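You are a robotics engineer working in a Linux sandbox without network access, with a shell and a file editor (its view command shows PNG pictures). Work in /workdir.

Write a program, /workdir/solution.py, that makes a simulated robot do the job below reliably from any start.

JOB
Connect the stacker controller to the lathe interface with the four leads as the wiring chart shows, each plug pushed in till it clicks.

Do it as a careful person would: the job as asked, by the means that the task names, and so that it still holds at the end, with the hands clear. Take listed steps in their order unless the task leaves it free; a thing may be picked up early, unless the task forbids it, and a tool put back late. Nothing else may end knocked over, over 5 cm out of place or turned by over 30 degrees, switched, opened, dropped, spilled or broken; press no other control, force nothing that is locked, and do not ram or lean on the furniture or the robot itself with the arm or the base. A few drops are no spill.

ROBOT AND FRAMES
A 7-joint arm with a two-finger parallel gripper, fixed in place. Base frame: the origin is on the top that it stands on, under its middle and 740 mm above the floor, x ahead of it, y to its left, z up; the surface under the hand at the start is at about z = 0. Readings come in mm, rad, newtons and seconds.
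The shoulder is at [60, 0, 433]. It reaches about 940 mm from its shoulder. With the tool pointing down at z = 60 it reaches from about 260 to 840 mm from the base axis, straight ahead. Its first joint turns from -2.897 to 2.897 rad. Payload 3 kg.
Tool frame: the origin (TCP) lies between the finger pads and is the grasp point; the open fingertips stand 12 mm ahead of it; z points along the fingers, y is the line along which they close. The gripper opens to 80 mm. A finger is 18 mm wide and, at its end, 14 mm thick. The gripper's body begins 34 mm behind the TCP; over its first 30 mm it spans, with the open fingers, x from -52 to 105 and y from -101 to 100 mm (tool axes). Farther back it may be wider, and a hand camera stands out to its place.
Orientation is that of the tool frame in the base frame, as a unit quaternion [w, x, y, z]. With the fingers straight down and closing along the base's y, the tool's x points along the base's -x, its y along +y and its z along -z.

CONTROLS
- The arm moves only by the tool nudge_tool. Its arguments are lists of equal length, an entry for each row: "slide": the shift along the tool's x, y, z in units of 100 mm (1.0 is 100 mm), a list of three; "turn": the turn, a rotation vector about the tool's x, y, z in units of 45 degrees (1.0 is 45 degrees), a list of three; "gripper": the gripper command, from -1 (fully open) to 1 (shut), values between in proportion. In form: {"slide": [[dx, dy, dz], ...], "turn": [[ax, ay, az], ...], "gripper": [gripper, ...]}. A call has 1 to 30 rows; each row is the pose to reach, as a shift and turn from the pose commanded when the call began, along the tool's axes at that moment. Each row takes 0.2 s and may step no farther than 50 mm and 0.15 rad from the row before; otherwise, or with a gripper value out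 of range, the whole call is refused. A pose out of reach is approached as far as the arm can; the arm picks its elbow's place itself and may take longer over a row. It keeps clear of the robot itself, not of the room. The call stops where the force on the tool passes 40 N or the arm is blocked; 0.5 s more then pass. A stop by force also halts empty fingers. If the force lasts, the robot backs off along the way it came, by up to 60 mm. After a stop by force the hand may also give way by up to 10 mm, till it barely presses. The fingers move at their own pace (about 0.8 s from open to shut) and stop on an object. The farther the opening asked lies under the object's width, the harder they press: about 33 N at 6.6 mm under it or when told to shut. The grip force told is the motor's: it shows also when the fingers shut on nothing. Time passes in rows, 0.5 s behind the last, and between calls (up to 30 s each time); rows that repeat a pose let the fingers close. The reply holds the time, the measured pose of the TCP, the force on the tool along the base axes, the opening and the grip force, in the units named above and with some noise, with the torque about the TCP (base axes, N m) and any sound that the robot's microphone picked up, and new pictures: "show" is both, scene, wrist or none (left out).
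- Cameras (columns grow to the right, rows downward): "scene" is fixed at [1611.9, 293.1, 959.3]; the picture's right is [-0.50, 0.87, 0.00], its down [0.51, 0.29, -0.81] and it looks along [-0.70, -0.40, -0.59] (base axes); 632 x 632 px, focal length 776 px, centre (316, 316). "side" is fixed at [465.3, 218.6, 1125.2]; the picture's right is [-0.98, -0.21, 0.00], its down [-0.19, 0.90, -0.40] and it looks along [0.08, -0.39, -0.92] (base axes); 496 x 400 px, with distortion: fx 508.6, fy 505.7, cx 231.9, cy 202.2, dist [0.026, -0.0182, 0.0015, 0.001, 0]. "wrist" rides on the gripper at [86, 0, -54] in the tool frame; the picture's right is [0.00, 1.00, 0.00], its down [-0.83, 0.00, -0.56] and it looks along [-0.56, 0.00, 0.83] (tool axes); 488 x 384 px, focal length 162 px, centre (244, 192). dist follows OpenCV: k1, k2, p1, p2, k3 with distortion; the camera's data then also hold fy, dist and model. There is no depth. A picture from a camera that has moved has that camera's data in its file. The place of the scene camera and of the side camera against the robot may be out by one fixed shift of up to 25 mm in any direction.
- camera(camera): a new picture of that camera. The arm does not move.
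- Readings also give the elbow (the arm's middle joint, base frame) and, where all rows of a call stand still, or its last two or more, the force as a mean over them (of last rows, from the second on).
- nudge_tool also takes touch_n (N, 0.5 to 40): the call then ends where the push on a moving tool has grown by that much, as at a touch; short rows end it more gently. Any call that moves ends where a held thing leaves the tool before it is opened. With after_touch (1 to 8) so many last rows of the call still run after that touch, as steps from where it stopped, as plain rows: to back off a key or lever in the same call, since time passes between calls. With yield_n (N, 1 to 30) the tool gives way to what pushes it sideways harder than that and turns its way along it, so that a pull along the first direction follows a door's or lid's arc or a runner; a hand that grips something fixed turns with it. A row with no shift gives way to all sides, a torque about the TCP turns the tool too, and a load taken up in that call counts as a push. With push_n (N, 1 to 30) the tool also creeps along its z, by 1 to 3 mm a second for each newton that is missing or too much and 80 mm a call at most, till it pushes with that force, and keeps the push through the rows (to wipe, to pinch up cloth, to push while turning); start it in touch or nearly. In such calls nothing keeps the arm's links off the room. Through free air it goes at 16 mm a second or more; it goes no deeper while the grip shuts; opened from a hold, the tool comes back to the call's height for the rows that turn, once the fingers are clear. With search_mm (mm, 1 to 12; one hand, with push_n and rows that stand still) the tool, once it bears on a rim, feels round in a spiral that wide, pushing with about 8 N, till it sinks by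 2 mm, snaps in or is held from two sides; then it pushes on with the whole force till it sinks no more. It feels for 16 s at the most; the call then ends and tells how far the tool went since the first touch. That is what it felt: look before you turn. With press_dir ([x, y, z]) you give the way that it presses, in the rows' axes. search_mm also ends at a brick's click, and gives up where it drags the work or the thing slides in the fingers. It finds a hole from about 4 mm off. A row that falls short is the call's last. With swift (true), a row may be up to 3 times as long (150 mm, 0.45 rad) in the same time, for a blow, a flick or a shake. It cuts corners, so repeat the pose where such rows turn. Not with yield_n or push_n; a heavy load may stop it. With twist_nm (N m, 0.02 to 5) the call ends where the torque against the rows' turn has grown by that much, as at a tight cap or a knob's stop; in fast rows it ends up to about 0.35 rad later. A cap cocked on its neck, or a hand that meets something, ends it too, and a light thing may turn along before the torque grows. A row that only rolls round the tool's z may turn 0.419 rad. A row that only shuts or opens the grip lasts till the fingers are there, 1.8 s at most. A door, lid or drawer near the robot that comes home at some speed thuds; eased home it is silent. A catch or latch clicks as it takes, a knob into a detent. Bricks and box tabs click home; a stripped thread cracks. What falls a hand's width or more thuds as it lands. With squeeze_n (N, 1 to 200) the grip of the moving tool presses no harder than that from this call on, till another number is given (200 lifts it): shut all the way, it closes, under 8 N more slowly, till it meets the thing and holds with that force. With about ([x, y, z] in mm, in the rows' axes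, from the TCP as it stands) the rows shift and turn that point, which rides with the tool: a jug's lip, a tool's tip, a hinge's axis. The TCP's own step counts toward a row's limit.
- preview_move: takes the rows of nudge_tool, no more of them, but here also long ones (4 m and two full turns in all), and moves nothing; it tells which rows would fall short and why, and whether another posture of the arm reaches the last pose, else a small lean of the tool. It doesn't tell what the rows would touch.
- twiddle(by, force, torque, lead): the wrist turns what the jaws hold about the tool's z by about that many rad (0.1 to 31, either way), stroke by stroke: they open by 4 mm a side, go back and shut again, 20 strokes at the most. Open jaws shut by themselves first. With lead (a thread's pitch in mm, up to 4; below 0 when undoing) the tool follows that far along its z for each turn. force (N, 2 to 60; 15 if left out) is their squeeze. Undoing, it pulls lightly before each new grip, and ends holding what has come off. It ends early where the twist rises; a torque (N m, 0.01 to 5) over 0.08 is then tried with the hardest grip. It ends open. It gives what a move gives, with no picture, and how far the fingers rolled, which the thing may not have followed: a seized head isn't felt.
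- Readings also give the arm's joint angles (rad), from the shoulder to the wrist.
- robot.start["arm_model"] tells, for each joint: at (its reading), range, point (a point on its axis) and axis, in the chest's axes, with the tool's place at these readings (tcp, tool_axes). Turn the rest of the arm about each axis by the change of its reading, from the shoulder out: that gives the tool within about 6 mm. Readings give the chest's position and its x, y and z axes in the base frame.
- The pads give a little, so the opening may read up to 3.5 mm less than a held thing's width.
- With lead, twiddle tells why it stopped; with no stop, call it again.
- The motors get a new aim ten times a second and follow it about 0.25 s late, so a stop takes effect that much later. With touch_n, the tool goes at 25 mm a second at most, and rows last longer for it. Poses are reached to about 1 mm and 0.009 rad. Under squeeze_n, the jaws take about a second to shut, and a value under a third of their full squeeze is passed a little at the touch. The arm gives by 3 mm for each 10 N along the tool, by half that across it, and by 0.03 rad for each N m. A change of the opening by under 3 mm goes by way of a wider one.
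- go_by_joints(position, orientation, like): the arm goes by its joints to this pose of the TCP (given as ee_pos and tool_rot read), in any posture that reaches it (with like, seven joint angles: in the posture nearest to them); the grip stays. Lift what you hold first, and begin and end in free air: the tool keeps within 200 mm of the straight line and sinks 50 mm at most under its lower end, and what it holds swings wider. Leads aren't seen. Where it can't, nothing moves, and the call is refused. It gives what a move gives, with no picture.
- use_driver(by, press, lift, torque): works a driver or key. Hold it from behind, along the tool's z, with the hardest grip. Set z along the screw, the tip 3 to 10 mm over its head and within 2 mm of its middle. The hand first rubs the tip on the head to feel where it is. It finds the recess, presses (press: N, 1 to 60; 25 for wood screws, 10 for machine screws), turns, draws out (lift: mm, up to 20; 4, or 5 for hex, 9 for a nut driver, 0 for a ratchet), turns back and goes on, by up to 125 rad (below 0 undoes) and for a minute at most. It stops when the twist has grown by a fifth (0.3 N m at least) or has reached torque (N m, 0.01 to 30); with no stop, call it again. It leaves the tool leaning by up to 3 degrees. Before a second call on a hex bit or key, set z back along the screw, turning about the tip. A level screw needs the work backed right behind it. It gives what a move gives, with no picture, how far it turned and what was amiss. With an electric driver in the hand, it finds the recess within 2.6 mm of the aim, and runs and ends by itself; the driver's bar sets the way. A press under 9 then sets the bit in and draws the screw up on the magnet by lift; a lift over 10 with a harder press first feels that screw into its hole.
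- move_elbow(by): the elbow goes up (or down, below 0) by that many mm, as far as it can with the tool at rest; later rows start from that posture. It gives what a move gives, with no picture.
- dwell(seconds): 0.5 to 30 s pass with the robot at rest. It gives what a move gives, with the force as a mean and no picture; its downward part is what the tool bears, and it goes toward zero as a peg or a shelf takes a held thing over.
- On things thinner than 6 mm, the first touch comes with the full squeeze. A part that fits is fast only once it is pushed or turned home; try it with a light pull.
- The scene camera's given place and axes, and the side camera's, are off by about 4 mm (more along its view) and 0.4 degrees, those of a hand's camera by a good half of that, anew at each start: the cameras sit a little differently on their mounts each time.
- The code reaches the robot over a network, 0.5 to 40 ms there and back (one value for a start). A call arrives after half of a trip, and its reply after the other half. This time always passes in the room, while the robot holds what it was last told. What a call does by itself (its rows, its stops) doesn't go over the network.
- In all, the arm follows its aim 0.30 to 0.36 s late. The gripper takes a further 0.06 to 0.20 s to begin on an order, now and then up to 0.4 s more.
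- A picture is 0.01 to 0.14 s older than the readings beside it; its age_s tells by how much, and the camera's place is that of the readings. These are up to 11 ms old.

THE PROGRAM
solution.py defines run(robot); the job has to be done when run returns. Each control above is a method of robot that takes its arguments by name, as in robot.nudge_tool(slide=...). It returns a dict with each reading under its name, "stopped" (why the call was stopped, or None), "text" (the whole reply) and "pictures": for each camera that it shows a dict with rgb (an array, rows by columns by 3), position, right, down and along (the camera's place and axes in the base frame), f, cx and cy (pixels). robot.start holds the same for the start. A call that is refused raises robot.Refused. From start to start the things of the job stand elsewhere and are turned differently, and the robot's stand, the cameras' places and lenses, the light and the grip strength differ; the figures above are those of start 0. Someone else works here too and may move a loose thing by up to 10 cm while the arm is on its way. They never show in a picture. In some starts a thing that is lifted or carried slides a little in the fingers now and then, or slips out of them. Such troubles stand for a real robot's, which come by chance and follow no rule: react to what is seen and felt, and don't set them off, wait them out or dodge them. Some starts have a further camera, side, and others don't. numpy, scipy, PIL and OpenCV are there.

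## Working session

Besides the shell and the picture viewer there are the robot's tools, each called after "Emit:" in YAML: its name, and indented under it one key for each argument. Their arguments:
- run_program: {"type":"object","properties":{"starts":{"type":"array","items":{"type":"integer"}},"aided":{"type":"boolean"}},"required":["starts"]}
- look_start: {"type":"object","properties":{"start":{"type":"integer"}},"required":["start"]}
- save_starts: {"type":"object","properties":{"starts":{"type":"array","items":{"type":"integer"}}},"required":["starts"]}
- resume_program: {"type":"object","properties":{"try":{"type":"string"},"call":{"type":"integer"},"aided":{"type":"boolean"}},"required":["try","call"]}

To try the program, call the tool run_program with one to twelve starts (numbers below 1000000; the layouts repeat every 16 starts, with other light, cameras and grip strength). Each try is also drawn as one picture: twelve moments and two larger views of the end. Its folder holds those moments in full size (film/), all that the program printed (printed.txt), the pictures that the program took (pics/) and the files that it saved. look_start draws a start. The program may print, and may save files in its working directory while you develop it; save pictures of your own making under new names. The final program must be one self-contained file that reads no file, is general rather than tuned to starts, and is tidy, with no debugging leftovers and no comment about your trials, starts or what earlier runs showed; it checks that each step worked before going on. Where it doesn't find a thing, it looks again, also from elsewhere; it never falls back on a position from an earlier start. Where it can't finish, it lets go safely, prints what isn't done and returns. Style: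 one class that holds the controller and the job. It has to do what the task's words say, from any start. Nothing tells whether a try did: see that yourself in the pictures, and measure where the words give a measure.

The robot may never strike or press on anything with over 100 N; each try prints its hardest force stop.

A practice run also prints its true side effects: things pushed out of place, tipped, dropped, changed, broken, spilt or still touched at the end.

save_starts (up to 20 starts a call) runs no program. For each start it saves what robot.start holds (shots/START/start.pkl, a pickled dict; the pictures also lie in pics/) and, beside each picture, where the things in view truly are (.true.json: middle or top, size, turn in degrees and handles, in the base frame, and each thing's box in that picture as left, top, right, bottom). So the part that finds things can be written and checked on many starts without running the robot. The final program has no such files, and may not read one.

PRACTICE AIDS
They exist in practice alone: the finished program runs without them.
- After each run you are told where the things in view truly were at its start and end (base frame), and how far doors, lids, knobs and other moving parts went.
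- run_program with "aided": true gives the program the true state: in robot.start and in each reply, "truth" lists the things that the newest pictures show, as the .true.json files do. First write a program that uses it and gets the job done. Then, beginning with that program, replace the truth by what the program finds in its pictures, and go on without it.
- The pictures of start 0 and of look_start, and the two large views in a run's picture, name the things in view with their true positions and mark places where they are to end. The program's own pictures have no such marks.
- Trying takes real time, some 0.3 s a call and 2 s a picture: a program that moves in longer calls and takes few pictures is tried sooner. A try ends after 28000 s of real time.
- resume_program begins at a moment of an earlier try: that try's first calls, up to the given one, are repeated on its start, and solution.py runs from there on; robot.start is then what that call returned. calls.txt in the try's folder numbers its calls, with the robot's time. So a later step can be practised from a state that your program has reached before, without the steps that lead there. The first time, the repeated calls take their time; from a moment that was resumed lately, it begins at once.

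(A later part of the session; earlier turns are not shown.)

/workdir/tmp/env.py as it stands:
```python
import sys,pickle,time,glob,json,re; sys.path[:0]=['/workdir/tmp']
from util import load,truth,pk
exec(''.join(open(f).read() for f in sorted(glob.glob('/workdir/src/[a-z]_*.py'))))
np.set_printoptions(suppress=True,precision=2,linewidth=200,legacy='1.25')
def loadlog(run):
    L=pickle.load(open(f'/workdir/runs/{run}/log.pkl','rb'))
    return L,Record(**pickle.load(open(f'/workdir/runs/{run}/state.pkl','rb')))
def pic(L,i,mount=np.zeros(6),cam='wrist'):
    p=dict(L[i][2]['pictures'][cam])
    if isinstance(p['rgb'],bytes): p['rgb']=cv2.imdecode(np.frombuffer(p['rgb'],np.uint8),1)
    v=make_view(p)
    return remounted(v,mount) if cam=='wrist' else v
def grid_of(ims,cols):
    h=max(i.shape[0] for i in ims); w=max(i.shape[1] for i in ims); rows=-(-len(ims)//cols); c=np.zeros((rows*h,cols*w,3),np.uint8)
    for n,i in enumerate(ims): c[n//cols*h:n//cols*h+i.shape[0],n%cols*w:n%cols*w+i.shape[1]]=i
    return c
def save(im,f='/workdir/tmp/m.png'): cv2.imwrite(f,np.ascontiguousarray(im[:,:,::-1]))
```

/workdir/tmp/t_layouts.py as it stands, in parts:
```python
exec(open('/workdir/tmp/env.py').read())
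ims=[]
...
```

```bash
cd /workdir; sed -n '/choose/,$p' runs/012_start1/log.txt | cut -c1-200 | grep -v "see_leads\|camera" | head -70; cat > tmp/pics.py <<'EOF'
exec(open('/workdir/tmp/env.py').read())
# pics.py run scale cols idx[@l,t,r,b] ...   idx may be run:idx
run=sys.argv[1]; k=float(sys.argv[2]); cols=int(sys.argv[3]); ims=[]; cache={}
for a in sys.argv[4:]:
    crop=None; r=run
    if '@' in a: a,c=a.split('@'); crop=list(map(int,c.split(',')))
    if ':' in a: r,a=a.split(':')
    if r not in cache: cache[r]=loadlog(r)[0]
    L=cache[r]; cam=list(L[int(a)][2]['pictures'])[0]; im=pic(L,int(a),cam=cam).rgb
    if crop: im=im[crop[1]:crop[3],crop[0]:crop[2]]
    kk=k*(0.62 if cam=='scene' and not crop else 1)
    im=cv2.resize(im,None,fx=kk,fy=kk,interpolation=cv2.INTER_CUBIC if kk>1 else cv2.INTER_AREA); cv2.putText(im,f'{r[4:]} #{a}',(3,14),0,.45,(255,255,0),1); ims.append(im)
save(grid_of(ims,cols))
EOF
python3 - <<'EOF'
exec(open('/workdir/tmp/env.py').read())
for r in ('012_start0','012_start1','012_start14'):
    L,S=loadlog(r); print(r,[(i,x[1]['camera'][0]) for i,x in enumerate(L) if x[0]=='camera'][9:])
EOF
```

```text
choose yellow [-356.   90.] [164.  38.]
> pick_up [yellow, {rear=[311.2  44.1   7. ] axis=<-90.0,0.0> score=1.15}]
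   #26 nudge 1  t 56.3 [131.4, 279.6, 220.2] F [-0.4, 0.1, 1.3] w 28.4 j [ 1.8 -0.3 -0.5  3.  -1.1  0.6 -0.9]  
   #27 go_by 0 {'like': [-0.3, 0.0, 0.6, 3.0, -0.9, 0.5, -0.4]} t 60.6 [311.8, 68.9, 159.8] F [-0.3, -0.1, -0.2] w 28.4 j [ 0.1  0.   0.3  3.  -0.9  0.5 -0.4]  
   #28 nudge 5  t 62.3 [311.3, 70.0, 90.6] F [-0.7, 0.2, 0.2] w 28.4 j [ 0.1  0.4  0.2  2.8 -1.4  0.4  0.1]  
   #30 nudge 6  t 64.3 [310.2, 27.1, 51.2] F [-0.7, 0.0, -0.2] w 28.4 j [ 0.   0.5  0.   2.7 -1.7  0.4  0.2]  
= fit_plug {rear=[311.6  45.1  -4.2] axis=<-89.5,19.9> score=0.97} (0.3s)
   #32 nudge 3  t 65.9 [311.6, 25.5, 31.5] F [-0.4, -0.5, -0.6] w 28.4 j [ 0.   0.6  0.   2.7 -1.8  0.4  0.3]  
   #33 nudge 2  t 67.0 [311.8, 26.8, 32.7] F [0.4, 0.2, 0.4] w 28.4 j [ 0.   0.6  0.1  2.7 -1.8  0.4  0.3]  
   #34 nudge 2  t 68.1 [311.8, 26.9, 32.6] F [0.3, 0.2, -0.1] w 28.4 j [ 0.   0.6  0.   2.7 -1.8  0.4  0.3]  
   #35 nudge 7 {'touch_n': 3} t 70.2 [312.3, 26.7, 16.0] F [-0.7, 0.0, -0.2] w 28.4 j [ 0.   0.7  0.1  2.6 -1.8  0.4  0.4]  
   #36 nudge 3  t 71.5 [311.7, 26.0, 15.5] F [0.1, -0.8, 1.2] w 12.9 j [ 0.   0.7  0.1  2.6 -1.8  0.4  0.4]  
= fit_plug {rear=[311.2  45.   -4.1] axis=<-86.7,19.3> score=0.80} (0.1s)
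  HELD tip [30.93, 2.16, -2.08] rear [-19.0, -0.44, -19.68]
= pick_up None (0.7s)
ease 0.06389429594921969
   #38 nudge 20  t 76.3 [301.0, 212.2, 318.0] F [0.3, 0.1, -0.5] w 12.9 j [ 0.5 -0.4  0.4  2.7 -0.1  1.  -0.7]  
   #41 nudge 22  t 81.4 [279.0, 547.9, 619.3] F [0.0, 0.6, -0.4] w 12.9 j [ 0.9  0.6  0.6  0.8 -0.4  2.2 -0.3]  
   #44 nudge 9  t 83.9 [220.0, 574.5, 620.6] F [0.0, 0.1, -0.2] w 12.9 j [ 1.1  0.7  0.6  0.5 -0.5  2.3 -0.2]  
ease 0.19653338355848932
   #47 nudge 20  t 88.7 [267.7, 431.1, 408.8] F [0.0, 0.4, -0.6] w 12.9 j [ 0.6 -0.   0.6  2.1 -0.2  1.3 -0.7]  
   #50 nudge 20  t 93.4 [312.2, 288.7, 100.4] F [-0.5, -0.2, 0.3] w 12.9 j [ 0.4  0.4  0.4  2.6 -1.9  0.4 -0.5]  
> insert [{colour=yellow side=lathe hole=[401.2 289.9  50. ] facing=-3.14 seated=False}]
   #53 nudge 2  t 94.5 [300.4, 289.5, 100.2] F [0.5, -0.3, 0.0] w 12.9 j [ 0.4  0.4  0.4  2.6 -1.9  0.4 -0.5]  
   #54 nudge 7  t 96.6 [351.5, 288.5, 61.5] F [0.6, 0.0, 0.4] w 12.9 j [ 0.3  0.6  0.3  2.4 -1.3  0.2 -1.2]  
= fit_plug None (0.1s)
! insert the yellow plug does not sit right in the fingers
> recover []
   #56 nudge 7  t 98.9 [327.4, 289.6, 62.0] F [-1.1, 0.6, -0.5] w 12.9 j [ 0.3  0.6  0.3  2.5 -1.4  0.2 -1.1]  
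   #57 nudge 14  t 102.4 [316.3, 132.3, 129.7] F [-1.0, -0.1, -0.6] w 12.9 j [ 0.2  0.2  0.2  2.8 -1.5  0.3 -0.4]  
   #58 nudge 14  t 105.9 [311.5, 26.2, 41.2] F [-0.9, 0.0, -0.1] w 12.9 j [ 0.1  0.6  0.   2.7 -1.8  0.4  0.3]  
   #59 nudge 7 {'touch_n': 3} t 108.0 [311.8, 26.2, 16.6] F [0.1, -0.2, -0.5] w 12.9 j [ 0.1  0.7  0.   2.6 -1.8  0.4  0.4]  
   #60 nudge 3  t 109.2 [311.8, 26.2, 16.6] F [-0.2, 0.2, 0.6] w 27.8 j [ 0.1  0.7  0.   2.6 -1.8  0.4  0.4]  
   #61 nudge 5  t 110.9 [310.9, 26.7, 56.6] F [0.6, -0.2, 0.2] w 27.8 j [ 0.1  0.5  0.   2.7 -1.7  0.4  0.2]  
= recover None (0.0s)
   #63 nudge 6  t 112.9 [312.7, 26.2, 159.4] F [0.1, 0.0, -0.1] w 27.8 j [ 0.1  0.   0.1  3.  -1.1  0.4 -0.4]  
   #64 go_by 0 {'like': [1.9, -0.3, -0.6, 3.0, -1.1, 0.6, -0.8]} t 116.6 [130.7, 279.1, 220.1] F [1.2, 0.1, 0.4] w 27.8 j [ 1.8 -0.3 -0.5  3.  -1.1  0.6 -0.8]  
   #65 nudge 2  t 117.7 [130.7, 279.1, 220.0] F [-0.7, 0.3, 0.3] w 27.8 j [ 1.8 -0.3 -0.5  3.  -1.1  0.6 -0.8]  
   #67 nudge 1  t 118.7 [130.7, 279.1, 220.0] F [0.1, -0.7, 0.5] w 27.8 j [ 1.8 -0.3 -0.5  3.  -1.1  0.6 -0.8]  
   #68 go_by 0 {'like': [1.2, 0.4, 0.3, 2.1, -0.7, 0.8, -1.1]} t 121.1 [121.4, 580.1, 220.4] F [-0.2, 1.1, -0.2] w 27.8 j [ 1.2  0.4  0.3  2.1 -0.7  0.8 -1.1]  
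   #69 nudge 2  t 122.2 [120.2, 580.3, 219.9] F [0.2, 0.0, -0.1] w 27.8 j [ 1.2  0.4  0.3  2.1 -0.7  0.8 -1.1]  
> connect [{colour=yellow plugs=[{rear=[255.5 564.2   7. ] axis=<97.5,0.0> score=1.16}, {rear=[313.2  42.1   7. ] axis=<-90.0,0.0> score=1.16}]}, {rear=[255.5 564.2   7. ] axis=<97.5,0.0> score=1.16},
> pick_up [yellow, {rear=[255.5 564.2   7. ] axis=<97.5,0.0> score=1.16}]
   #71 nudge 19  t 127.5 [258.6, 540.3, 90.3] F [-0.1, -0.2, 0.1] w 27.8 j [ 0.6  0.8  0.4  2.1 -1.3  0.  -2.7]  
   #73 nudge 6  t 129.5 [253.2, 579.4, 49.4] F [0.6, -0.6, -0.1] w 27.8 j [ 0.7  1.   0.4  1.9 -1.3  0.1 -2.7]  
= fit_plug {rear=[256.6 559.2   4.2] axis=<98.7,3.4> score=1.00} (0.1s)
   #75 nudge 3  t 130.9 [254.1, 578.9, 33.1] F [-0.4, -0.4, -0.3] w 27.8 j [ 0.7  1.1  0.4  1.9 -1.3  0.  -2.7]  
   #76 nudge 2  t 132.0 [253.2, 579.7, 33.2] F [-0.3, -0.3, 0.0] w 27.8 j [ 0.7  1.1  0.4  1.9 -1.3  0.  -2.8]  
   #77 nudge 2  t 133.1 [254.1, 578.7, 32.0] F [-0.3, -0.1, -0.4] w 27.8 j [ 0.7  1.1  0.4  1.9 -1.3  0.  -2.8]  
   #78 nudge 7 {'touch_n': 3} t 135.2 [253.0, 579.7, 15.5] F [-0.1, 0.2, -1.1] w 27.8 j [ 0.7  1.1  0.4  1.8 -1.3  0.  -2.7]  
   #79 nudge 3  t 136.5 [253.2, 579.5, 15.2] F [-0.1, 0.6, 0.3] w 12.6 j [ 0.7  1.1  0.4  1.8 -1.3  0.  -2.8]  
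= fit_plug {rear=[258.  556.8   0.5] axis=<98.8,3.0> score=1.00} (0.1s)
  HELD tip [29.85, -1.3, -11.76] rear [-23.07, -1.35, -14.81]
= pick_up None (0.3s)
> insert [{colour=yellow side=stacker hole=[401.2 610.   50. ] facing=-3.14 seated=False}]
   #81 nudge 5  t 138.2 [254.5, 567.3, 55.6] F [0.2, 0.3, 0.0] w 12.6 j [ 0.6  1.   0.4  1.9 -1.3  0.1 -2.8]  
   #82 nudge 20  t 142.9 [351.2, 611.1, 62.8] F [0.0, 0.0, -0.1] w 12.6 j [ 1.   1.   0.1  1.6 -0.8  0.5 -1.3]  
= fit_plug {rear=[328.  610.6  48. ] axis=<0.3,-0.4> score=1.00} (0.1s)
  HELD tip [30.6, -0.22, -13.36] rear [-22.33, -0.58, -16.12]
   #84 nudge 3  t 144.3 [368.3, 610.5, 65.6] F [-0.2, -0.5, 0.6] w 12.6 j [ 1.   1.   0.1  1.6 -0.8  0.6 -1.4]  
   #85 nudge 2  t 145.4 [366.8, 610.7, 65.4] F [0.7, 0.4, 0.1] w 12.6 j [ 1.   1.   0.1  1.6 -0.8  0.6 -1.4]  
   #86 nudge 2  t 146.5 [366.5, 609.1, 65.2] F [0.7, 0.0, -0.1] w 12.6 j [ 1.   1.   0.1  1.6 -0.8  0.6 -1.4]  
   #87 nudge 8  t 148.8 [368.5, 610.4, 64.1] F [-16.0, -2.9, 2.6] w 12.6 j [ 1.   1.   0.1  1.6 -0.8  0.6 -1.4]  
= depth_in -3.02 (0.0s)
! insert the plug did not enter its socket
! connect the plug did not enter its socket
> recover []
   #88 nudge 7  t 150.8 [351.3, 610.1, 64.7] F [-0.8, 0.3, -0.1] w 12.6 j [ 1.1  1.   0.1  1.6 -0.8  0.5 -1.4]  
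   #89 nudge 21  t 155.7 [254.1, 579.1, 39.7] F [-0.5, 0.3, 0.2] w 12.6 j [ 0.7  1.   0.4  1.9 -1.3  0.1 -2.8]  
   #90 nudge 6 {'touch_n': 3} t 157.6 [253.6, 579.2, 17.4] F [-0.3, -0.1, 0.4] w 12.6 j [ 0.7  1.1  0.4  1.8 -1.3  0.  -2.7]  
012_start0 [(24, 'w'), (26, 'w'), (32, 'w'), (34, 's'), (35, 'w'), (37, 's'), (38, 'w'), (40, 's'), (41, 'w'), (43, 's'), (44, 'w'), (46, 's'), (47, 'w'), (50, 'w'), (57, 's')]
012_start1 [(29, 'w'), (31, 'w'), (37, 'w'), (39, 's'), (40, 'w'), (42, 's'), (43, 'w'), (45, 's'), (46, 'w'), (48, 's'), (49, 'w'), (51, 's'), (52, 'w'), (55, 'w'), (62, 's'), (66, 'w'), (70, 'w'), (72, 'w'), (74, 'w'), (80, 'w'), (83, 'w'), (93, 's'), (95, 'w'), (99, 'w')]
012_start14 [(27, 'w'), (29, 'w'), (34, 'w'), (36, 's'), (37, 'w'), (39, 's'), (40, 'w'), (42, 's'), (43, 'w'), (45, 's'), (46, 'w'), (48, 's'), (49, 'w')]
```

```bash
cd /workdir && ls -la src tmp | head -80 && wc -l src/*.py && cat tmp/build.sh && cat src/a_base.py
```

```text
src:
total 80
drwxr-xr-x 2 agent agent  4096 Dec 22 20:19 .
drwxr-xr-x 9 agent agent  4096 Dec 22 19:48 ..
-rw-r--r-- 1 agent agent  4975 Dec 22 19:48 a_base.py
-rw-r--r-- 1 agent agent  5473 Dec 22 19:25 b_box.py
-rw-r--r-- 1 agent agent  4017 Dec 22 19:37 c_chart.py
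-rw-r--r-- 1 agent agent  7170 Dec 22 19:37 d_leads.py
-rw-r--r-- 1 agent agent  4727 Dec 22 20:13 e_room.py
-rw-r--r-- 1 agent agent  3137 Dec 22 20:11 e_sarm.py
-rw-r--r-- 1 agent agent  6356 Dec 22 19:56 f_plan.py
-rw-r--r-- 1 agent agent 21300 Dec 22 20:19 g_job.py

tmp:
total 16796
drwxr-xr-x 2 agent agent    4096 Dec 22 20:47 .
drwxr-xr-x 9 agent agent    4096 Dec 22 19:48 ..
-rwxr-xr-x 1 agent agent     136 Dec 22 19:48 build.sh
-rw-r--r-- 1 agent agent    1432 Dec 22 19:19 col.py
-rw-r--r-- 1 agent agent    1850 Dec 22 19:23 collect.py
-rw-r--r-- 1 agent agent    3880 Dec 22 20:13 dbg.py
-rw-r--r-- 1 agent agent    1013 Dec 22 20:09 env.py
-rw-r--r-- 1 agent agent    2320 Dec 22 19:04 lib.py
-rw-r--r-- 1 agent agent 1053680 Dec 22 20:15 m.png
-rw-r--r-- 1 agent agent      78 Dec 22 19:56 main.py
-rw-r--r-- 1 agent agent     375 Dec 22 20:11 main_survey.py
-rw-r--r-- 1 agent agent    2096 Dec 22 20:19 main_x.py
-rw-r--r-- 1 agent agent    1352 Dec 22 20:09 maps.py
-rw-r--r-- 1 agent agent     691 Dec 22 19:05 mont.py
-rw-r--r-- 1 agent agent 2033587 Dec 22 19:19 o.png
-rw-r--r-- 1 agent agent     761 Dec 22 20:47 pics.py
-rw-r--r-- 1 agent agent 3311905 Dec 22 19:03 sc0.png
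-rw-r--r-- 1 agent agent 3563938 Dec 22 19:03 sc1.png
-rw-r--r-- 1 agent agent 3420680 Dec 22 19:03 sc2.png
-rw-r--r-- 1 agent agent 3704227 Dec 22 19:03 sc3.png
-rw-r--r-- 1 agent agent     215 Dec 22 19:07 short.py
-rw-r--r-- 1 agent agent     532 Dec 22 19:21 t_area.py
-rw-r--r-- 1 agent agent     866 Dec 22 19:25 t_box.py
-rw-r--r-- 1 agent agent     771 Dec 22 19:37 t_chart.py
-rw-r--r-- 1 agent agent     781 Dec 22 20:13 t_hand.py
-rw-r--r-- 1 agent agent    1729 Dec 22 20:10 t_ik.py
-rw-r--r-- 1 agent agent    1129 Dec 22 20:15 t_layouts.py
-rw-r--r-- 1 agent agent    1503 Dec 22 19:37 t_leads.py
-rw-r--r-- 1 agent agent    1736 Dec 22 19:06 util.py
  120 src/a_base.py
  120 src/b_box.py
   91 src/c_chart.py
  155 src/d_leads.py
  107 src/e_room.py
   63 src/e_sarm.py
  128 src/f_plan.py
  420 src/g_job.py
 1204 total
#!/bin/bash
cd /workdir; cat src/[a-y]_*.py tmp/dbg.py tmp/${1:-main}.py > solution.py; python3 -m py_compile solution.py && echo built
"""Wires the stacker controller to the lathe interface as the wiring chart shows.

Lengths are in mm, forces in N and angles in rad unless a name says otherwise.
"""
from itertools import permutations
from types import SimpleNamespace as Record

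import cv2
import numpy as np
from scipy import ndimage, sparse
from scipy.optimize import least_squares
from scipy.spatial import cKDTree
from scipy.spatial.transform import Rotation

UP = np.array([0.0, 0.0, 1.0])
SHOULDER = np.array([60.0, 0.0, 433.0])

# Hue and full strength of each lead's colour in the log-chroma plane.
COLOURS = {'red': (np.radians(34), 0.95), 'yellow': (np.radians(81), 1.15),
           'green': (np.radians(162), 0.5), 'blue': (np.radians(-114), 0.76)}


# ---------------------------------------------------------------- geometry

def unit(v):
    return v / np.linalg.norm(v)


def level(angle):
    """The horizontal unit vector with this bearing."""
    return np.stack([np.cos(angle), np.sin(angle), np.zeros_like(angle)], axis=-1)


def bearing(v):
    return np.arctan2(v[..., 1], v[..., 0])


def wrap(angle):
    return (angle + np.pi) % (2 * np.pi) - np.pi


def at_height(point, z):
    return np.array([point[0], point[1], z])


# ---------------------------------------------------------------- pictures

def make_view(picture):
    return Record(rgb=picture['rgb'], place=np.array(picture['position'], float),
                  axes=np.column_stack([picture['right'], picture['down'], picture['along']]),
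                  f=float(picture['f']), centre=np.array([picture['cx'], picture['cy']]) - 0.5)


def project(view, points):
    """Pixel indices (column, row) of points; those behind the camera land outside."""
    local = (np.asarray(points) - view.place) @ view.axes
    depth = local[..., 2:]
    return np.where(depth > 1, view.centre + view.f * local[..., :2] / np.maximum(depth, 1), -999)


def sample(view, image, points, outside=0.0):
    """The image's values where a 2-D array of points appears in the view."""
    uv = np.clip(project(view, points), -999, 9999).astype(np.float32)
    return cv2.remap(image, uv[..., 0], uv[..., 1], cv2.INTER_LINEAR,
                     borderMode=cv2.BORDER_CONSTANT, borderValue=(outside,) * 4)


def plane_grid(middle, across, down, width, height, step):
    """Points on a rectangle, as rows by columns by 3."""
    a = np.arange(-width / 2, width / 2 + step / 2, step)
    b = np.arange(-height / 2, height / 2 + step / 2, step)
    return middle + a[None, :, None] * across + b[:, None, None] * down


def chroma(rgb):
    """Log-chroma strength and hue, with each pixel's surroundings taken as neutral."""
    log = np.log(rgb.astype(np.float32) + 12)
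    ab = np.dstack([0.866 * (log[..., 0] - log[..., 1]),
                    (log[..., 0] + log[..., 1]) / 2 - log[..., 2]])
    for channel in np.moveaxis(ab, 2, 0):
        usual = cv2.medianBlur(np.clip(channel * 100 + 128.5, 0, 255).astype(np.uint8), 75)
        channel -= (usual.astype(np.float32) - 128) / 100
    return np.hypot(ab[..., 0], ab[..., 1]), np.arctan2(ab[..., 1], ab[..., 0])


def colour_images(rgb):
    """For each lead, how fully each pixel has its colour (0 to about 1)."""
    strength, hue = chroma(rgb)
    images = {}
    for name, (own_hue, full) in COLOURS.items():
        off = np.abs(wrap(hue - own_hue)) / np.radians(17 if name in ('red', 'yellow') else 30)
        images[name] = (strength / full * np.clip(2.5 - 2 * off, 0, 1)).astype(np.float32)
    return images


def find_work_area(view):
    """Middle, lengthwise direction and points of the leads in a far view, or None."""
    grid = plane_grid(4 * UP, level(0), level(np.pi / 2), 2000, 2000, 2.5)
    within = np.linalg.norm(grid, axis=2) < 980
    found = []
    for image in colour_images(view.rgb).values():
        top = sample(view, image, grid)
        thin = cv2.morphologyEx(top, cv2.MORPH_TOPHAT, np.ones((7, 7), np.uint8))
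        broad = cv2.dilate(cv2.erode(top, np.ones((11, 11))), np.ones((21, 21))) > 0.12
        for threshold in (0.25, 0.18, 0.12):
            mask = (thin > threshold) & within & ~broad
            count, labels = cv2.connectedComponents(cv2.dilate(mask.astype(np.uint8), np.ones((9, 9))))
            parts = [grid[mask & (labels == i)] for i in range(1, count)]
            parts = [p for p in parts if len(p) > 150 and 420 < np.linalg.norm(np.ptp(p, axis=0)) < 700]
            if parts:
                found.append(max(parts, key=len))
                break
    middles = np.array([p.mean(axis=0) for p in found])
    found = [p for p, m in zip(found, middles) if (np.linalg.norm(middles - m, axis=1) < 280).sum() > 1]
    if not found:
        return None
    points = np.vstack(found)
    middle = at_height(points.mean(axis=0), 0)
    along = np.linalg.svd(np.vstack([p - p.mean(axis=0) for p in found]), full_matrices=False)[2][0]
    return Record(middle=middle, along=level(bearing(along * np.sign(along @ middle))), points=points)
```

```bash
cd /workdir && cat src/g_job.py
```

```text
# ---------------------------------------------------------------- the robot and its job

NOSE_LENGTH = PLUG_LENGTH - COLLAR_END
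PUSH_STIFFNESS = 2.1
FAST, CARRY, SLOW = 40.0, 28.0, 10.0
TRAVEL_HEIGHTS = (75.0, 130.0, 200.0, 300.0)


class Setback(Exception):
    """A step did not work out."""


class Wirer:
    def __init__(self, robot):
        self.robot = robot
        self.arm = arm_of(robot.start)
        self.mount = np.zeros(6)
        self.width = JAW_WIDTH
        self.note(robot.start)
        self.boxes, self.chart, self.bench, self.ports = [], None, None, []
        self.held = self.taken_at = None

    # ------------------------------------------------------------ moving

    def note(self, reply):
        """Takes the measured pose over from a reply."""
        self.reply = reply
        self.axes = Rotation.from_quat(np.roll(reply['tool_rot'], -1)).as_matrix()
        self.joints, place = np.array(reply['joint angles']), np.array(reply['ee_pos'])
        self.pose = make_pose(place, place[2], bearing(self.axes[:, 1]) + np.pi / 2, np.arctan2(self.axes[2, 0], -self.axes[2, 2]))

    def as_rows(self, poses):
        turns = Rotation.from_matrix(self.axes.T @ tool_axes(poses)).as_rotvec()
        return {'slide': ((poses[:, :3] - self.pose[:3]) @ self.axes / 100).tolist(),
                'turn': (turns / (np.pi / 4)).tolist(), 'gripper': [1 - self.width / 40] * len(poses)}

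    def follow(self, rows, hold=0, **options):
        """Runs the rows. Returns whether a touch ended them, where one was asked for."""
        rows = np.vstack([rows] + [rows[-1]] * hold)
        for part in np.array_split(rows, -(-len(rows) // 22)):
            self.note(self.robot.nudge_tool(**self.as_rows(part), **options))
            if self.reply['stopped'] and options:
                return True
            if self.reply['stopped'] or 'out of reach' in self.reply['text']:
                raise Setback(f"the arm fell short: {self.reply['stopped'] or 'out of reach'}")
        return False

    def move(self, goal, step=SLOW, hold=0, **options):
        return self.follow(line(self.pose, goal, step), hold, **options)

    def settle(self, goal):
        """Goes the last bit to the goal and corrects what is left."""
        for _ in range(3):
            self.move(goal, hold=1)
            if np.linalg.norm(self.pose[:3] - goal[:3]) < 0.4:
                return

    def set_jaws(self, width):
        self.width = width
        self.follow(self.pose[None], hold=2)
        return self.reply['opening']

    def things(self):
        """The boxes, the chart and the seated plugs as obstacles."""
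        found = [upright_block(at_height(box.middle, 0), box.facing, BOX_DEPTH, BOX_WIDTH, BOX_HEIGHT)
                 for box in self.boxes]
        if self.chart:
            right, up = chart_axes(self.chart.facing)
            corner = self.chart.foot + 15 * level(self.chart.facing) - (CHART_WIDTH / 2 + 15) * right
            found.append(block(corner, [right, up, np.cross(up, right)], [CHART_WIDTH + 30, CHART_LENGTH + 15, 180]))
        return found + [upright_block(at_height(port.hole, 0), port.facing, -50, 16, SOCKET_Z + 8)
                        for port in self.ports if port.seated]

    def obstacles(self):
        return ROBOT_BLOCKS + self.things()

    def routes(self, start, goal, step):
        """Ways from start to goal, up, across and down, that are clear of everything."""
        obstacles = self.obstacles()
        needed = min(clearance(np.array([start, goal]), obstacles).min() - 2, 8)
        for height in TRAVEL_HEIGHTS:
            for bulge in (0, 70):
                across = line(raised(start, height), raised(goal, height), step, bulge)
                rows = np.vstack([line(start, raised(start, height), step / 2), across,
                                  line(raised(goal, height), goal, step / 2)])
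                if clearance(across, obstacles).min() > 15 and clearance(rows, obstacles).min() > needed:
                    yield rows

    def glide(self, goal, step=FAST, then=()):
        """Goes to the goal in rows if the arm's posture suits them and the rows that are to follow."""
        for rows in self.routes(self.pose, goal, step):
            if ease_along(self.arm, self.joints, [*rows, *then]) > (0.1 if self.taken_at is None else 0.0):
                self.follow(rows, hold=1)
                return True
        return False

    def swing(self, goal, then=()):
        """Goes over the goal by the joints, into a posture that suits the rows to follow, and down to it."""
        obstacles = self.obstacles()
        for height in (160, 240, 320):
            over, rise = raised(goal, height), line(self.pose, raised(self.pose, height), FAST / 2)
            descent = line(over, goal, FAST / 2)
            posture = best_posture(self.arm, np.array([over, *descent, *then]))
            if posture is None or ease_along(self.arm, self.joints, rise) < 0:
                continue
            joints = step_toward(self.arm, self.joints, rise[-1], 20)[0]
            path = [forward(self.arm, q) for q in np.linspace(joints, posture, 20)]
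            if (min(hand_clearance(place, axes, obstacles) for place, axes, _ in path) > 25
                    and min(place[2] for place, _, _ in path) > height - 45 and clearance(descent, obstacles).min() > 3):
                self.follow(rise)
                turn = np.roll(Rotation.from_matrix(tool_axes(over)).as_quat(), 1)
                try:
                    reply = self.robot.go_by_joints(position=over[:3].tolist(), orientation=turn.tolist(), like=posture.tolist())
                except self.robot.Refused:
                    continue
                self.note(reply)
                if reply['stopped']:
                    raise Setback(f"the arm was stopped: {reply['stopped']}")
                self.move(goal, FAST / 2, hold=1)
                return True
        return False

    def travel(self, goals, then=()):
        """Takes the empty hand to the first of the goals that is clear and in reach."""
        obstacles = self.obstacles()
        for goal in goals:
            if reach_margin(goal) > -20 and clearance(goal, obstacles) > 3:
                if self.glide(goal, FAST, then) or self.swing(goal, then):
                    return
        raise Setback('no clear way to where the hand has to go')

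    def carry(self, goal):
        if not self.glide(goal, CARRY):
            raise Setback('no clear way to carry the lead')

    # ------------------------------------------------------------ looking

    def look(self):
        return remounted(make_view(self.robot.camera(camera='wrist')['pictures']['wrist']), self.mount)

    def look_down(self, point, z, heading, lean=34):
        """A picture of the table from over the point, or from a little farther out."""
        out = level(bearing(point - SHOULDER))
        self.travel([make_pose(point + d * out, z, heading, np.radians(lean)) for d in (0, 40, -40, 80, -80, 130, 190)])
        return self.look()

    def find_leads_area(self, scene):
        area = find_work_area(scene)
        for azimuth in np.radians([0, 60, 120, -60, -120]):
            if not area:
                area = find_work_area(self.look_down(SHOULDER + 450 * level(azimuth), 340, azimuth - np.pi / 2))
        if not area:
            raise Setback('the leads were not found')
        return area

    def find_boxes(self, area, facing):
        """The two rows of sockets beside the leads, roughly."""
        views = []
        for z, out in ((200, 50), (150, -20)):
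            for along in (-130, 180):
                point = area.middle + along * area.along + out * level(facing)
                views.append(self.look_down(point, z, facing + np.pi))
            rows = [row for row in find_socket_rows(views, area.middle - 150 * level(facing), facing) if row.score > 0.16]
            if len(rows) == 2:
                return rows
        return []

    def measure_boxes(self):
        """Fits the boxes and the camera's mount to close pictures, and returns one of each box's face."""
        views, faces = [], {}
        for aside in (0, 30, -30):
            for box in self.boxes:
                middle, out = box.middle + aside * box_across(box), level(box.facing)
                self.travel([make_pose(middle + 40 * out + d * box_across(box), z, box.facing, 0)
                             for z in (130, 160) for d in (0, -40, 40)])
                views.append(self.look())
            for i, box in reversed(list(enumerate(self.boxes))):
                middle, out = box.middle + aside * box_across(box), level(box.facing)
                self.travel([make_pose(middle + d * out, z, box.facing + np.pi + np.radians(turn), np.radians(lean))
                             for d, z, lean in ((130, 62, 50), (130, 90, 42), (105, 100, 34)) for turn in (0, 25, -25)])
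                views.append(self.look())
                faces[i] = views[-1]
            fit = fit_boxes(views, self.boxes)
            if fit and fit.spread < 0.3:
                self.mount, self.boxes = fit.mount, fit.boxes
                return [remounted(faces[i], self.mount) for i in range(2)]
        raise Setback('the sockets could not be measured')

    def look_for_chart(self, turn):
        facing, middle = bearing(self.bench.out), self.bench.middle + 10 * turn * self.bench.along
        if self.chart:
            facing, middle = self.chart.facing, self.chart.foot + 80 * chart_axes(self.chart.facing)[0]
        self.travel([make_pose(middle + d * level(facing + t), 170, facing + t + np.pi, np.radians(lean))
                     for lean in (60, 50) for d in (170, 230, 300) for t in np.radians([turn, turn + 20, turn + 40, turn - 30])])
        return self.look()

    def read_chart(self, scene, faces):
        """Lists the eight sockets with the colour that belongs in each."""
        labels = [socket_words(face, box) for face, box in zip(faces, self.boxes)]
        colours, likeness = np.zeros((4, 4)), np.zeros((2, 4, 4))
        sightings = [(scene, self.chart)] if self.chart else []
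        for turn in (15, 45, -15):
            view = self.look_for_chart(turn)
            chart = find_chart(view, self.bench.middle, bearing(self.bench.out))
            if chart:
                self.chart = chart
                sightings.append((view, chart))
            for seen_in, seen in sightings:
                bars, words = chart_rows(seen_in, seen)
                colours += bars
                likeness += [[[word_likeness(word, label) for label in row] for word in words] for row in labels]
            sightings = []
            lathe = int(np.argmax([scores.max(axis=1).sum() for scores in likeness]))
            (tints, tint_lead), (names, name_lead) = best_pairing(colours), best_pairing(likeness[lathe])
            if tint_lead > 0.5 and name_lead > 0.25:
                break
        if min(tint_lead, name_lead) < 0.1:
            raise Setback('the wiring chart could not be read')
        for row in range(4):
            for side, box, k in (('stacker', self.boxes[1 - lathe], row), ('lathe', self.boxes[lathe], names[row])):
                self.ports.append(Record(colour=list(COLOURS)[tints[row]], side=side, hole=sockets_of(box)[k],
                                         facing=box.facing, seated=False))

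    def survey(self):
        scene = make_view(self.robot.start['pictures']['scene'])
        area = self.find_leads_area(scene)
        side = np.cross(UP, area.along)
        facing = bearing(side * np.sign(side @ (scene.place - area.middle)))
        self.chart = find_chart(scene, area.middle, facing)
        self.boxes = self.find_boxes(area, facing) or self.find_boxes(area, facing + np.pi)
        if not self.boxes:
            raise Setback('the boxes were not found')
        self.boxes.sort(key=lambda box: np.linalg.norm(box.middle))
        faces = self.measure_boxes()
        near, far = (at_height(box.middle, 0) for box in self.boxes)
        self.bench = Record(middle=(near + far) / 2, along=unit(far - near),
                            out=unit(level(self.boxes[0].facing) + level(self.boxes[1].facing)))
        self.read_chart(scene, faces)

    def colour_maps(self, view, grid):
        """Each lead's colour on a grid over the table, without what stands on it."""
        shown = ~hidden(view.place, grid, self.things())
        return {colour: sample(view, image, grid) * shown for colour, image in colour_images(view.rgb).items()}

    def see_leads(self):
        """The leads that still have a free plug, as they lie now."""
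        bench = self.bench
        places = [bench.middle + along * bench.along + 280 * bench.out for along in (-160, 180)]
        places.sort(key=lambda place: np.linalg.norm(place - self.pose[:3]))
        views = [self.look_down(place, 220, bearing(-bench.out), 20) for place in places]
        grid = plane_grid(bench.middle + 200 * bench.out + PLUG_RADIUS * UP, bench.along,
                          np.cross(UP, bench.along), 1300, 680, MAP_STEP)
        maps = [self.colour_maps(view, grid) for view in views]
        tops = {colour: np.max([m[colour] for m in maps], axis=0) for colour in COLOURS}
        leads = []
        for colour in COLOURS:
            ports = [port for port in self.ports if port.colour == colour and not port.seated]
            if ports:
                plugs = distinct([plug for m in maps for plug in find_plugs(m[colour], grid)])
                plugs = [plug for plug in plugs if plug.score > 0.9][:len(ports)]
                leads.append(Record(colour=colour, ports=ports, plugs=plugs, top=tops[colour], grid=grid,
                                    others=other_leads(tops, grid, colour)))
        return leads

    # ------------------------------------------------------------ handling a lead

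    def lower_and_grip(self, grasp, widths):
        """Lowers the open fingers to the table and shuts them on something of a width in this range."""
        self.settle(shifted(grasp, up=17))
        self.move(grasp, step=3, hold=1, touch_n=3)
        if self.pose[2] > grasp[2] + 1.8:
            raise Setback('the fingers landed on something')
        self.taken_at = grasp
        if not widths[0] < self.set_jaws(0) < widths[1]:
            self.taken_at = None
            raise Setback('the fingers did not get hold of it')

    def measure_held(self, colour, plug, slack):
        """Fits the plug in the fingers, starting from where it should be, and keeps its place in the tool frame."""
        plug = fit_plug([self.look()], colour, plug, slack)
        if not plug:
            raise Setback(f'the {colour} plug does not sit right in the fingers')
        self.held = Record(rear=(plug.rear - self.pose[:3]) @ self.axes, axis=plug.axis @ self.axes)

    def held_plug(self):
        return Record(rear=self.pose[:3] + self.axes @ self.held.rear, axis=self.axes @ self.held.axis)

    def pick_up(self, colour, plug):
        self.width = JAW_WIDTH
        views = []
        for back, up in ((45, 75), (0, 35)):
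            grasp = plug_grasp(plug)
            self.travel([shifted(grasp, -back * share, up) for share in (1, 0.5, 0)])
            views.append(self.look())
            grid = plane_grid(at_height(plug_middle(plug), PLUG_RADIUS), level(0), level(np.pi / 2), 140, 140, MAP_STEP)
            tops = self.colour_maps(views[-1], grid)
            near = [p for p in distinct(find_plugs(tops[colour], grid))
                    if np.linalg.norm(p.rear - plug.rear) < 25 and p.axis @ plug.axis > 0.8]
            if not near:
                raise Setback(f'the {colour} plug is not where it was seen')
            plug = near[0]
        plug = fit_plug(views, colour, plug, (4, 4, 2, 0.15, 0.06))
        if not plug:
            raise Setback(f'the {colour} plug could not be measured')
        grasp = plug_grasp(plug)
        if clearance(grasp, self.obstacles()) < 3 or plug_gap(other_leads(tops, grid, colour), grasp) < -1:
            raise Setback(f'there is no room for the fingers at the {colour} plug')
        self.lower_and_grip(grasp, (10, 14.5))
        self.measure_held(colour, plug, (2, 1.5, 0.4, 0.06, 0.02))

    def let_go(self):
        """Lays down what the hand holds where it is, opens the fingers and rises."""
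        if self.taken_at is not None:
            self.move(np.r_[self.pose[:2], self.taken_at[2] + 1, self.pose[3:]], step=4, touch_n=3)
        self.held = self.taken_at = None
        self.set_jaws(max(self.width, JAW_WIDTH))
        self.move(shifted(self.pose, up=40))

    def depth_in(self, port):
        plug = self.held_plug()
        return (port.hole - plug.rear - PLUG_LENGTH * plug.axis) @ level(port.facing)

    def push(self, way, step=2.0):
        """Moves on by this much along the held plug. Returns whether it clicked."""
        self.move(self.pose + np.r_[way * self.held_plug().axis, 0, 0], step, hold=2)
        return bool(self.reply.get('heard'))

    def push_force(self):
        return -np.dot(self.reply.get('mean force', self.reply['ft_force']), self.held_plug().axis)

    def insert(self, port):
        out = level(port.facing)
        self.move(shifted(self.pose, ahead=-12, up=max(55 - self.pose[2], 0)))
        self.carry(pose_for_plug(self.held, port.hole + 22 * out, -out))
        self.measure_held(port.colour, self.held_plug(), (1.5, 0.7, 0.7, 0.03, 0.02))
        if clearance(pose_for_plug(self.held, port.hole - NOSE_LENGTH * out, -out), self.obstacles()) < 2:
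            raise Setback('the plug has slid too far in the fingers')
        self.settle(pose_for_plug(self.held, port.hole + 4 * out, -out))
        self.push(10)
        if self.depth_in(port) < 2.5:
            raise Setback('the plug did not enter its socket')
        if not self.push(NOSE_LENGTH + 2.5):
            raise Setback('the plug did not click')
        self.push(1 - self.push_force() / PUSH_STIFFNESS, step=3)
        port.seated, self.held, self.taken_at = True, None, None
        self.set_jaws(JAW_WIDTH)
        self.move(shifted(self.pose, ahead=-8, up=35))

    def connect(self, lead, plug, port):
        self.pick_up(lead.colour, plug)
        self.insert(port)

    def shift(self, lead, plan):
        """Takes the lead by its cable or a plug and draws it elsewhere."""
        self.width = JAW_WIDTH
        self.travel([shifted(plan.grasp, up=45)])
        left = level(plan.grasp[3] + np.pi / 2)
        strip = plane_grid(at_height(plan.grasp, CABLE_RADIUS + 1), left, level(plan.grasp[3]), 40, 12, 1)
        profile = self.colour_maps(self.look(), strip)[lead.colour].mean(axis=0)
        if profile.max() < 0.3:
            raise Setback(f'the {lead.colour} lead is not where it was seen')
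        grasp = shifted(plan.grasp, left=np.median(np.flatnonzero(profile > profile.max() / 2)) - 20)
        if clearance(grasp, self.obstacles()) < 3:
            raise Setback(f'there is no room for the hand at the {lead.colour} lead')
        self.lower_and_grip(grasp, (0.8, 14.5))
        self.carry(shifted(plan.goal, up=18))
        self.let_go()

    # ------------------------------------------------------------ the job

    def next_connection(self, leads):
        """The lead, plug and socket to take next, or None if a lead has to be shifted first."""
        obstacles, choices = self.obstacles(), []
        for lead in leads:
            rooms = [room_for(plug_grasp(plug), obstacles) for plug in lead.plugs]
            if len(rooms) < len(lead.ports) or min(rooms) < 0:
                return None, lead
            ports = min(permutations(lead.ports),
                        key=lambda order: sum(np.sum((port.hole - plug.rear) ** 2) for port, plug in zip(order, lead.plugs)))
            for plug, port, room in zip(lead.plugs, ports, rooms):
                if plug_gap(lead.others, plug_grasp(plug)) > 1:
                    choices.append(((len(ports), min(rooms), room), (lead, plug, port)))
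        if not choices:
            return None, leads[0]
        return min(choices, key=lambda choice: choice[0])[1], None

    def step(self):
        leads = self.see_leads()
        connection, lead = self.next_connection(leads)
        if connection:
            self.connect(*connection)
            return
        lay_chain(lead, [port for port in self.ports if port.colour == lead.colour and port.seated])
        plans = plan_shifts(lead, self.bench, self.obstacles())
        if not plans:
            raise Setback(f'the {lead.colour} lead cannot be got hold of')
        self.shift(lead, plans[0])

    def recover(self):
        """Puts back what the hand still holds and rises."""
        if self.taken_at is not None and self.reply['opening'] > 0.8:
            if self.pose[2] > self.taken_at[2] + 5:
                self.move(shifted(self.pose, ahead=-25), step=4)
                self.carry(shifted(self.taken_at, up=25))
        else:
            self.taken_at = None
        self.let_go()

    def work(self):
        self.survey()
        for _ in range(14):
            if all(port.seated for port in self.ports):
                break
            try:
                self.step()
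            except Setback as setback:
                print(f'Trying again: {setback}.')
                self.recover()
```

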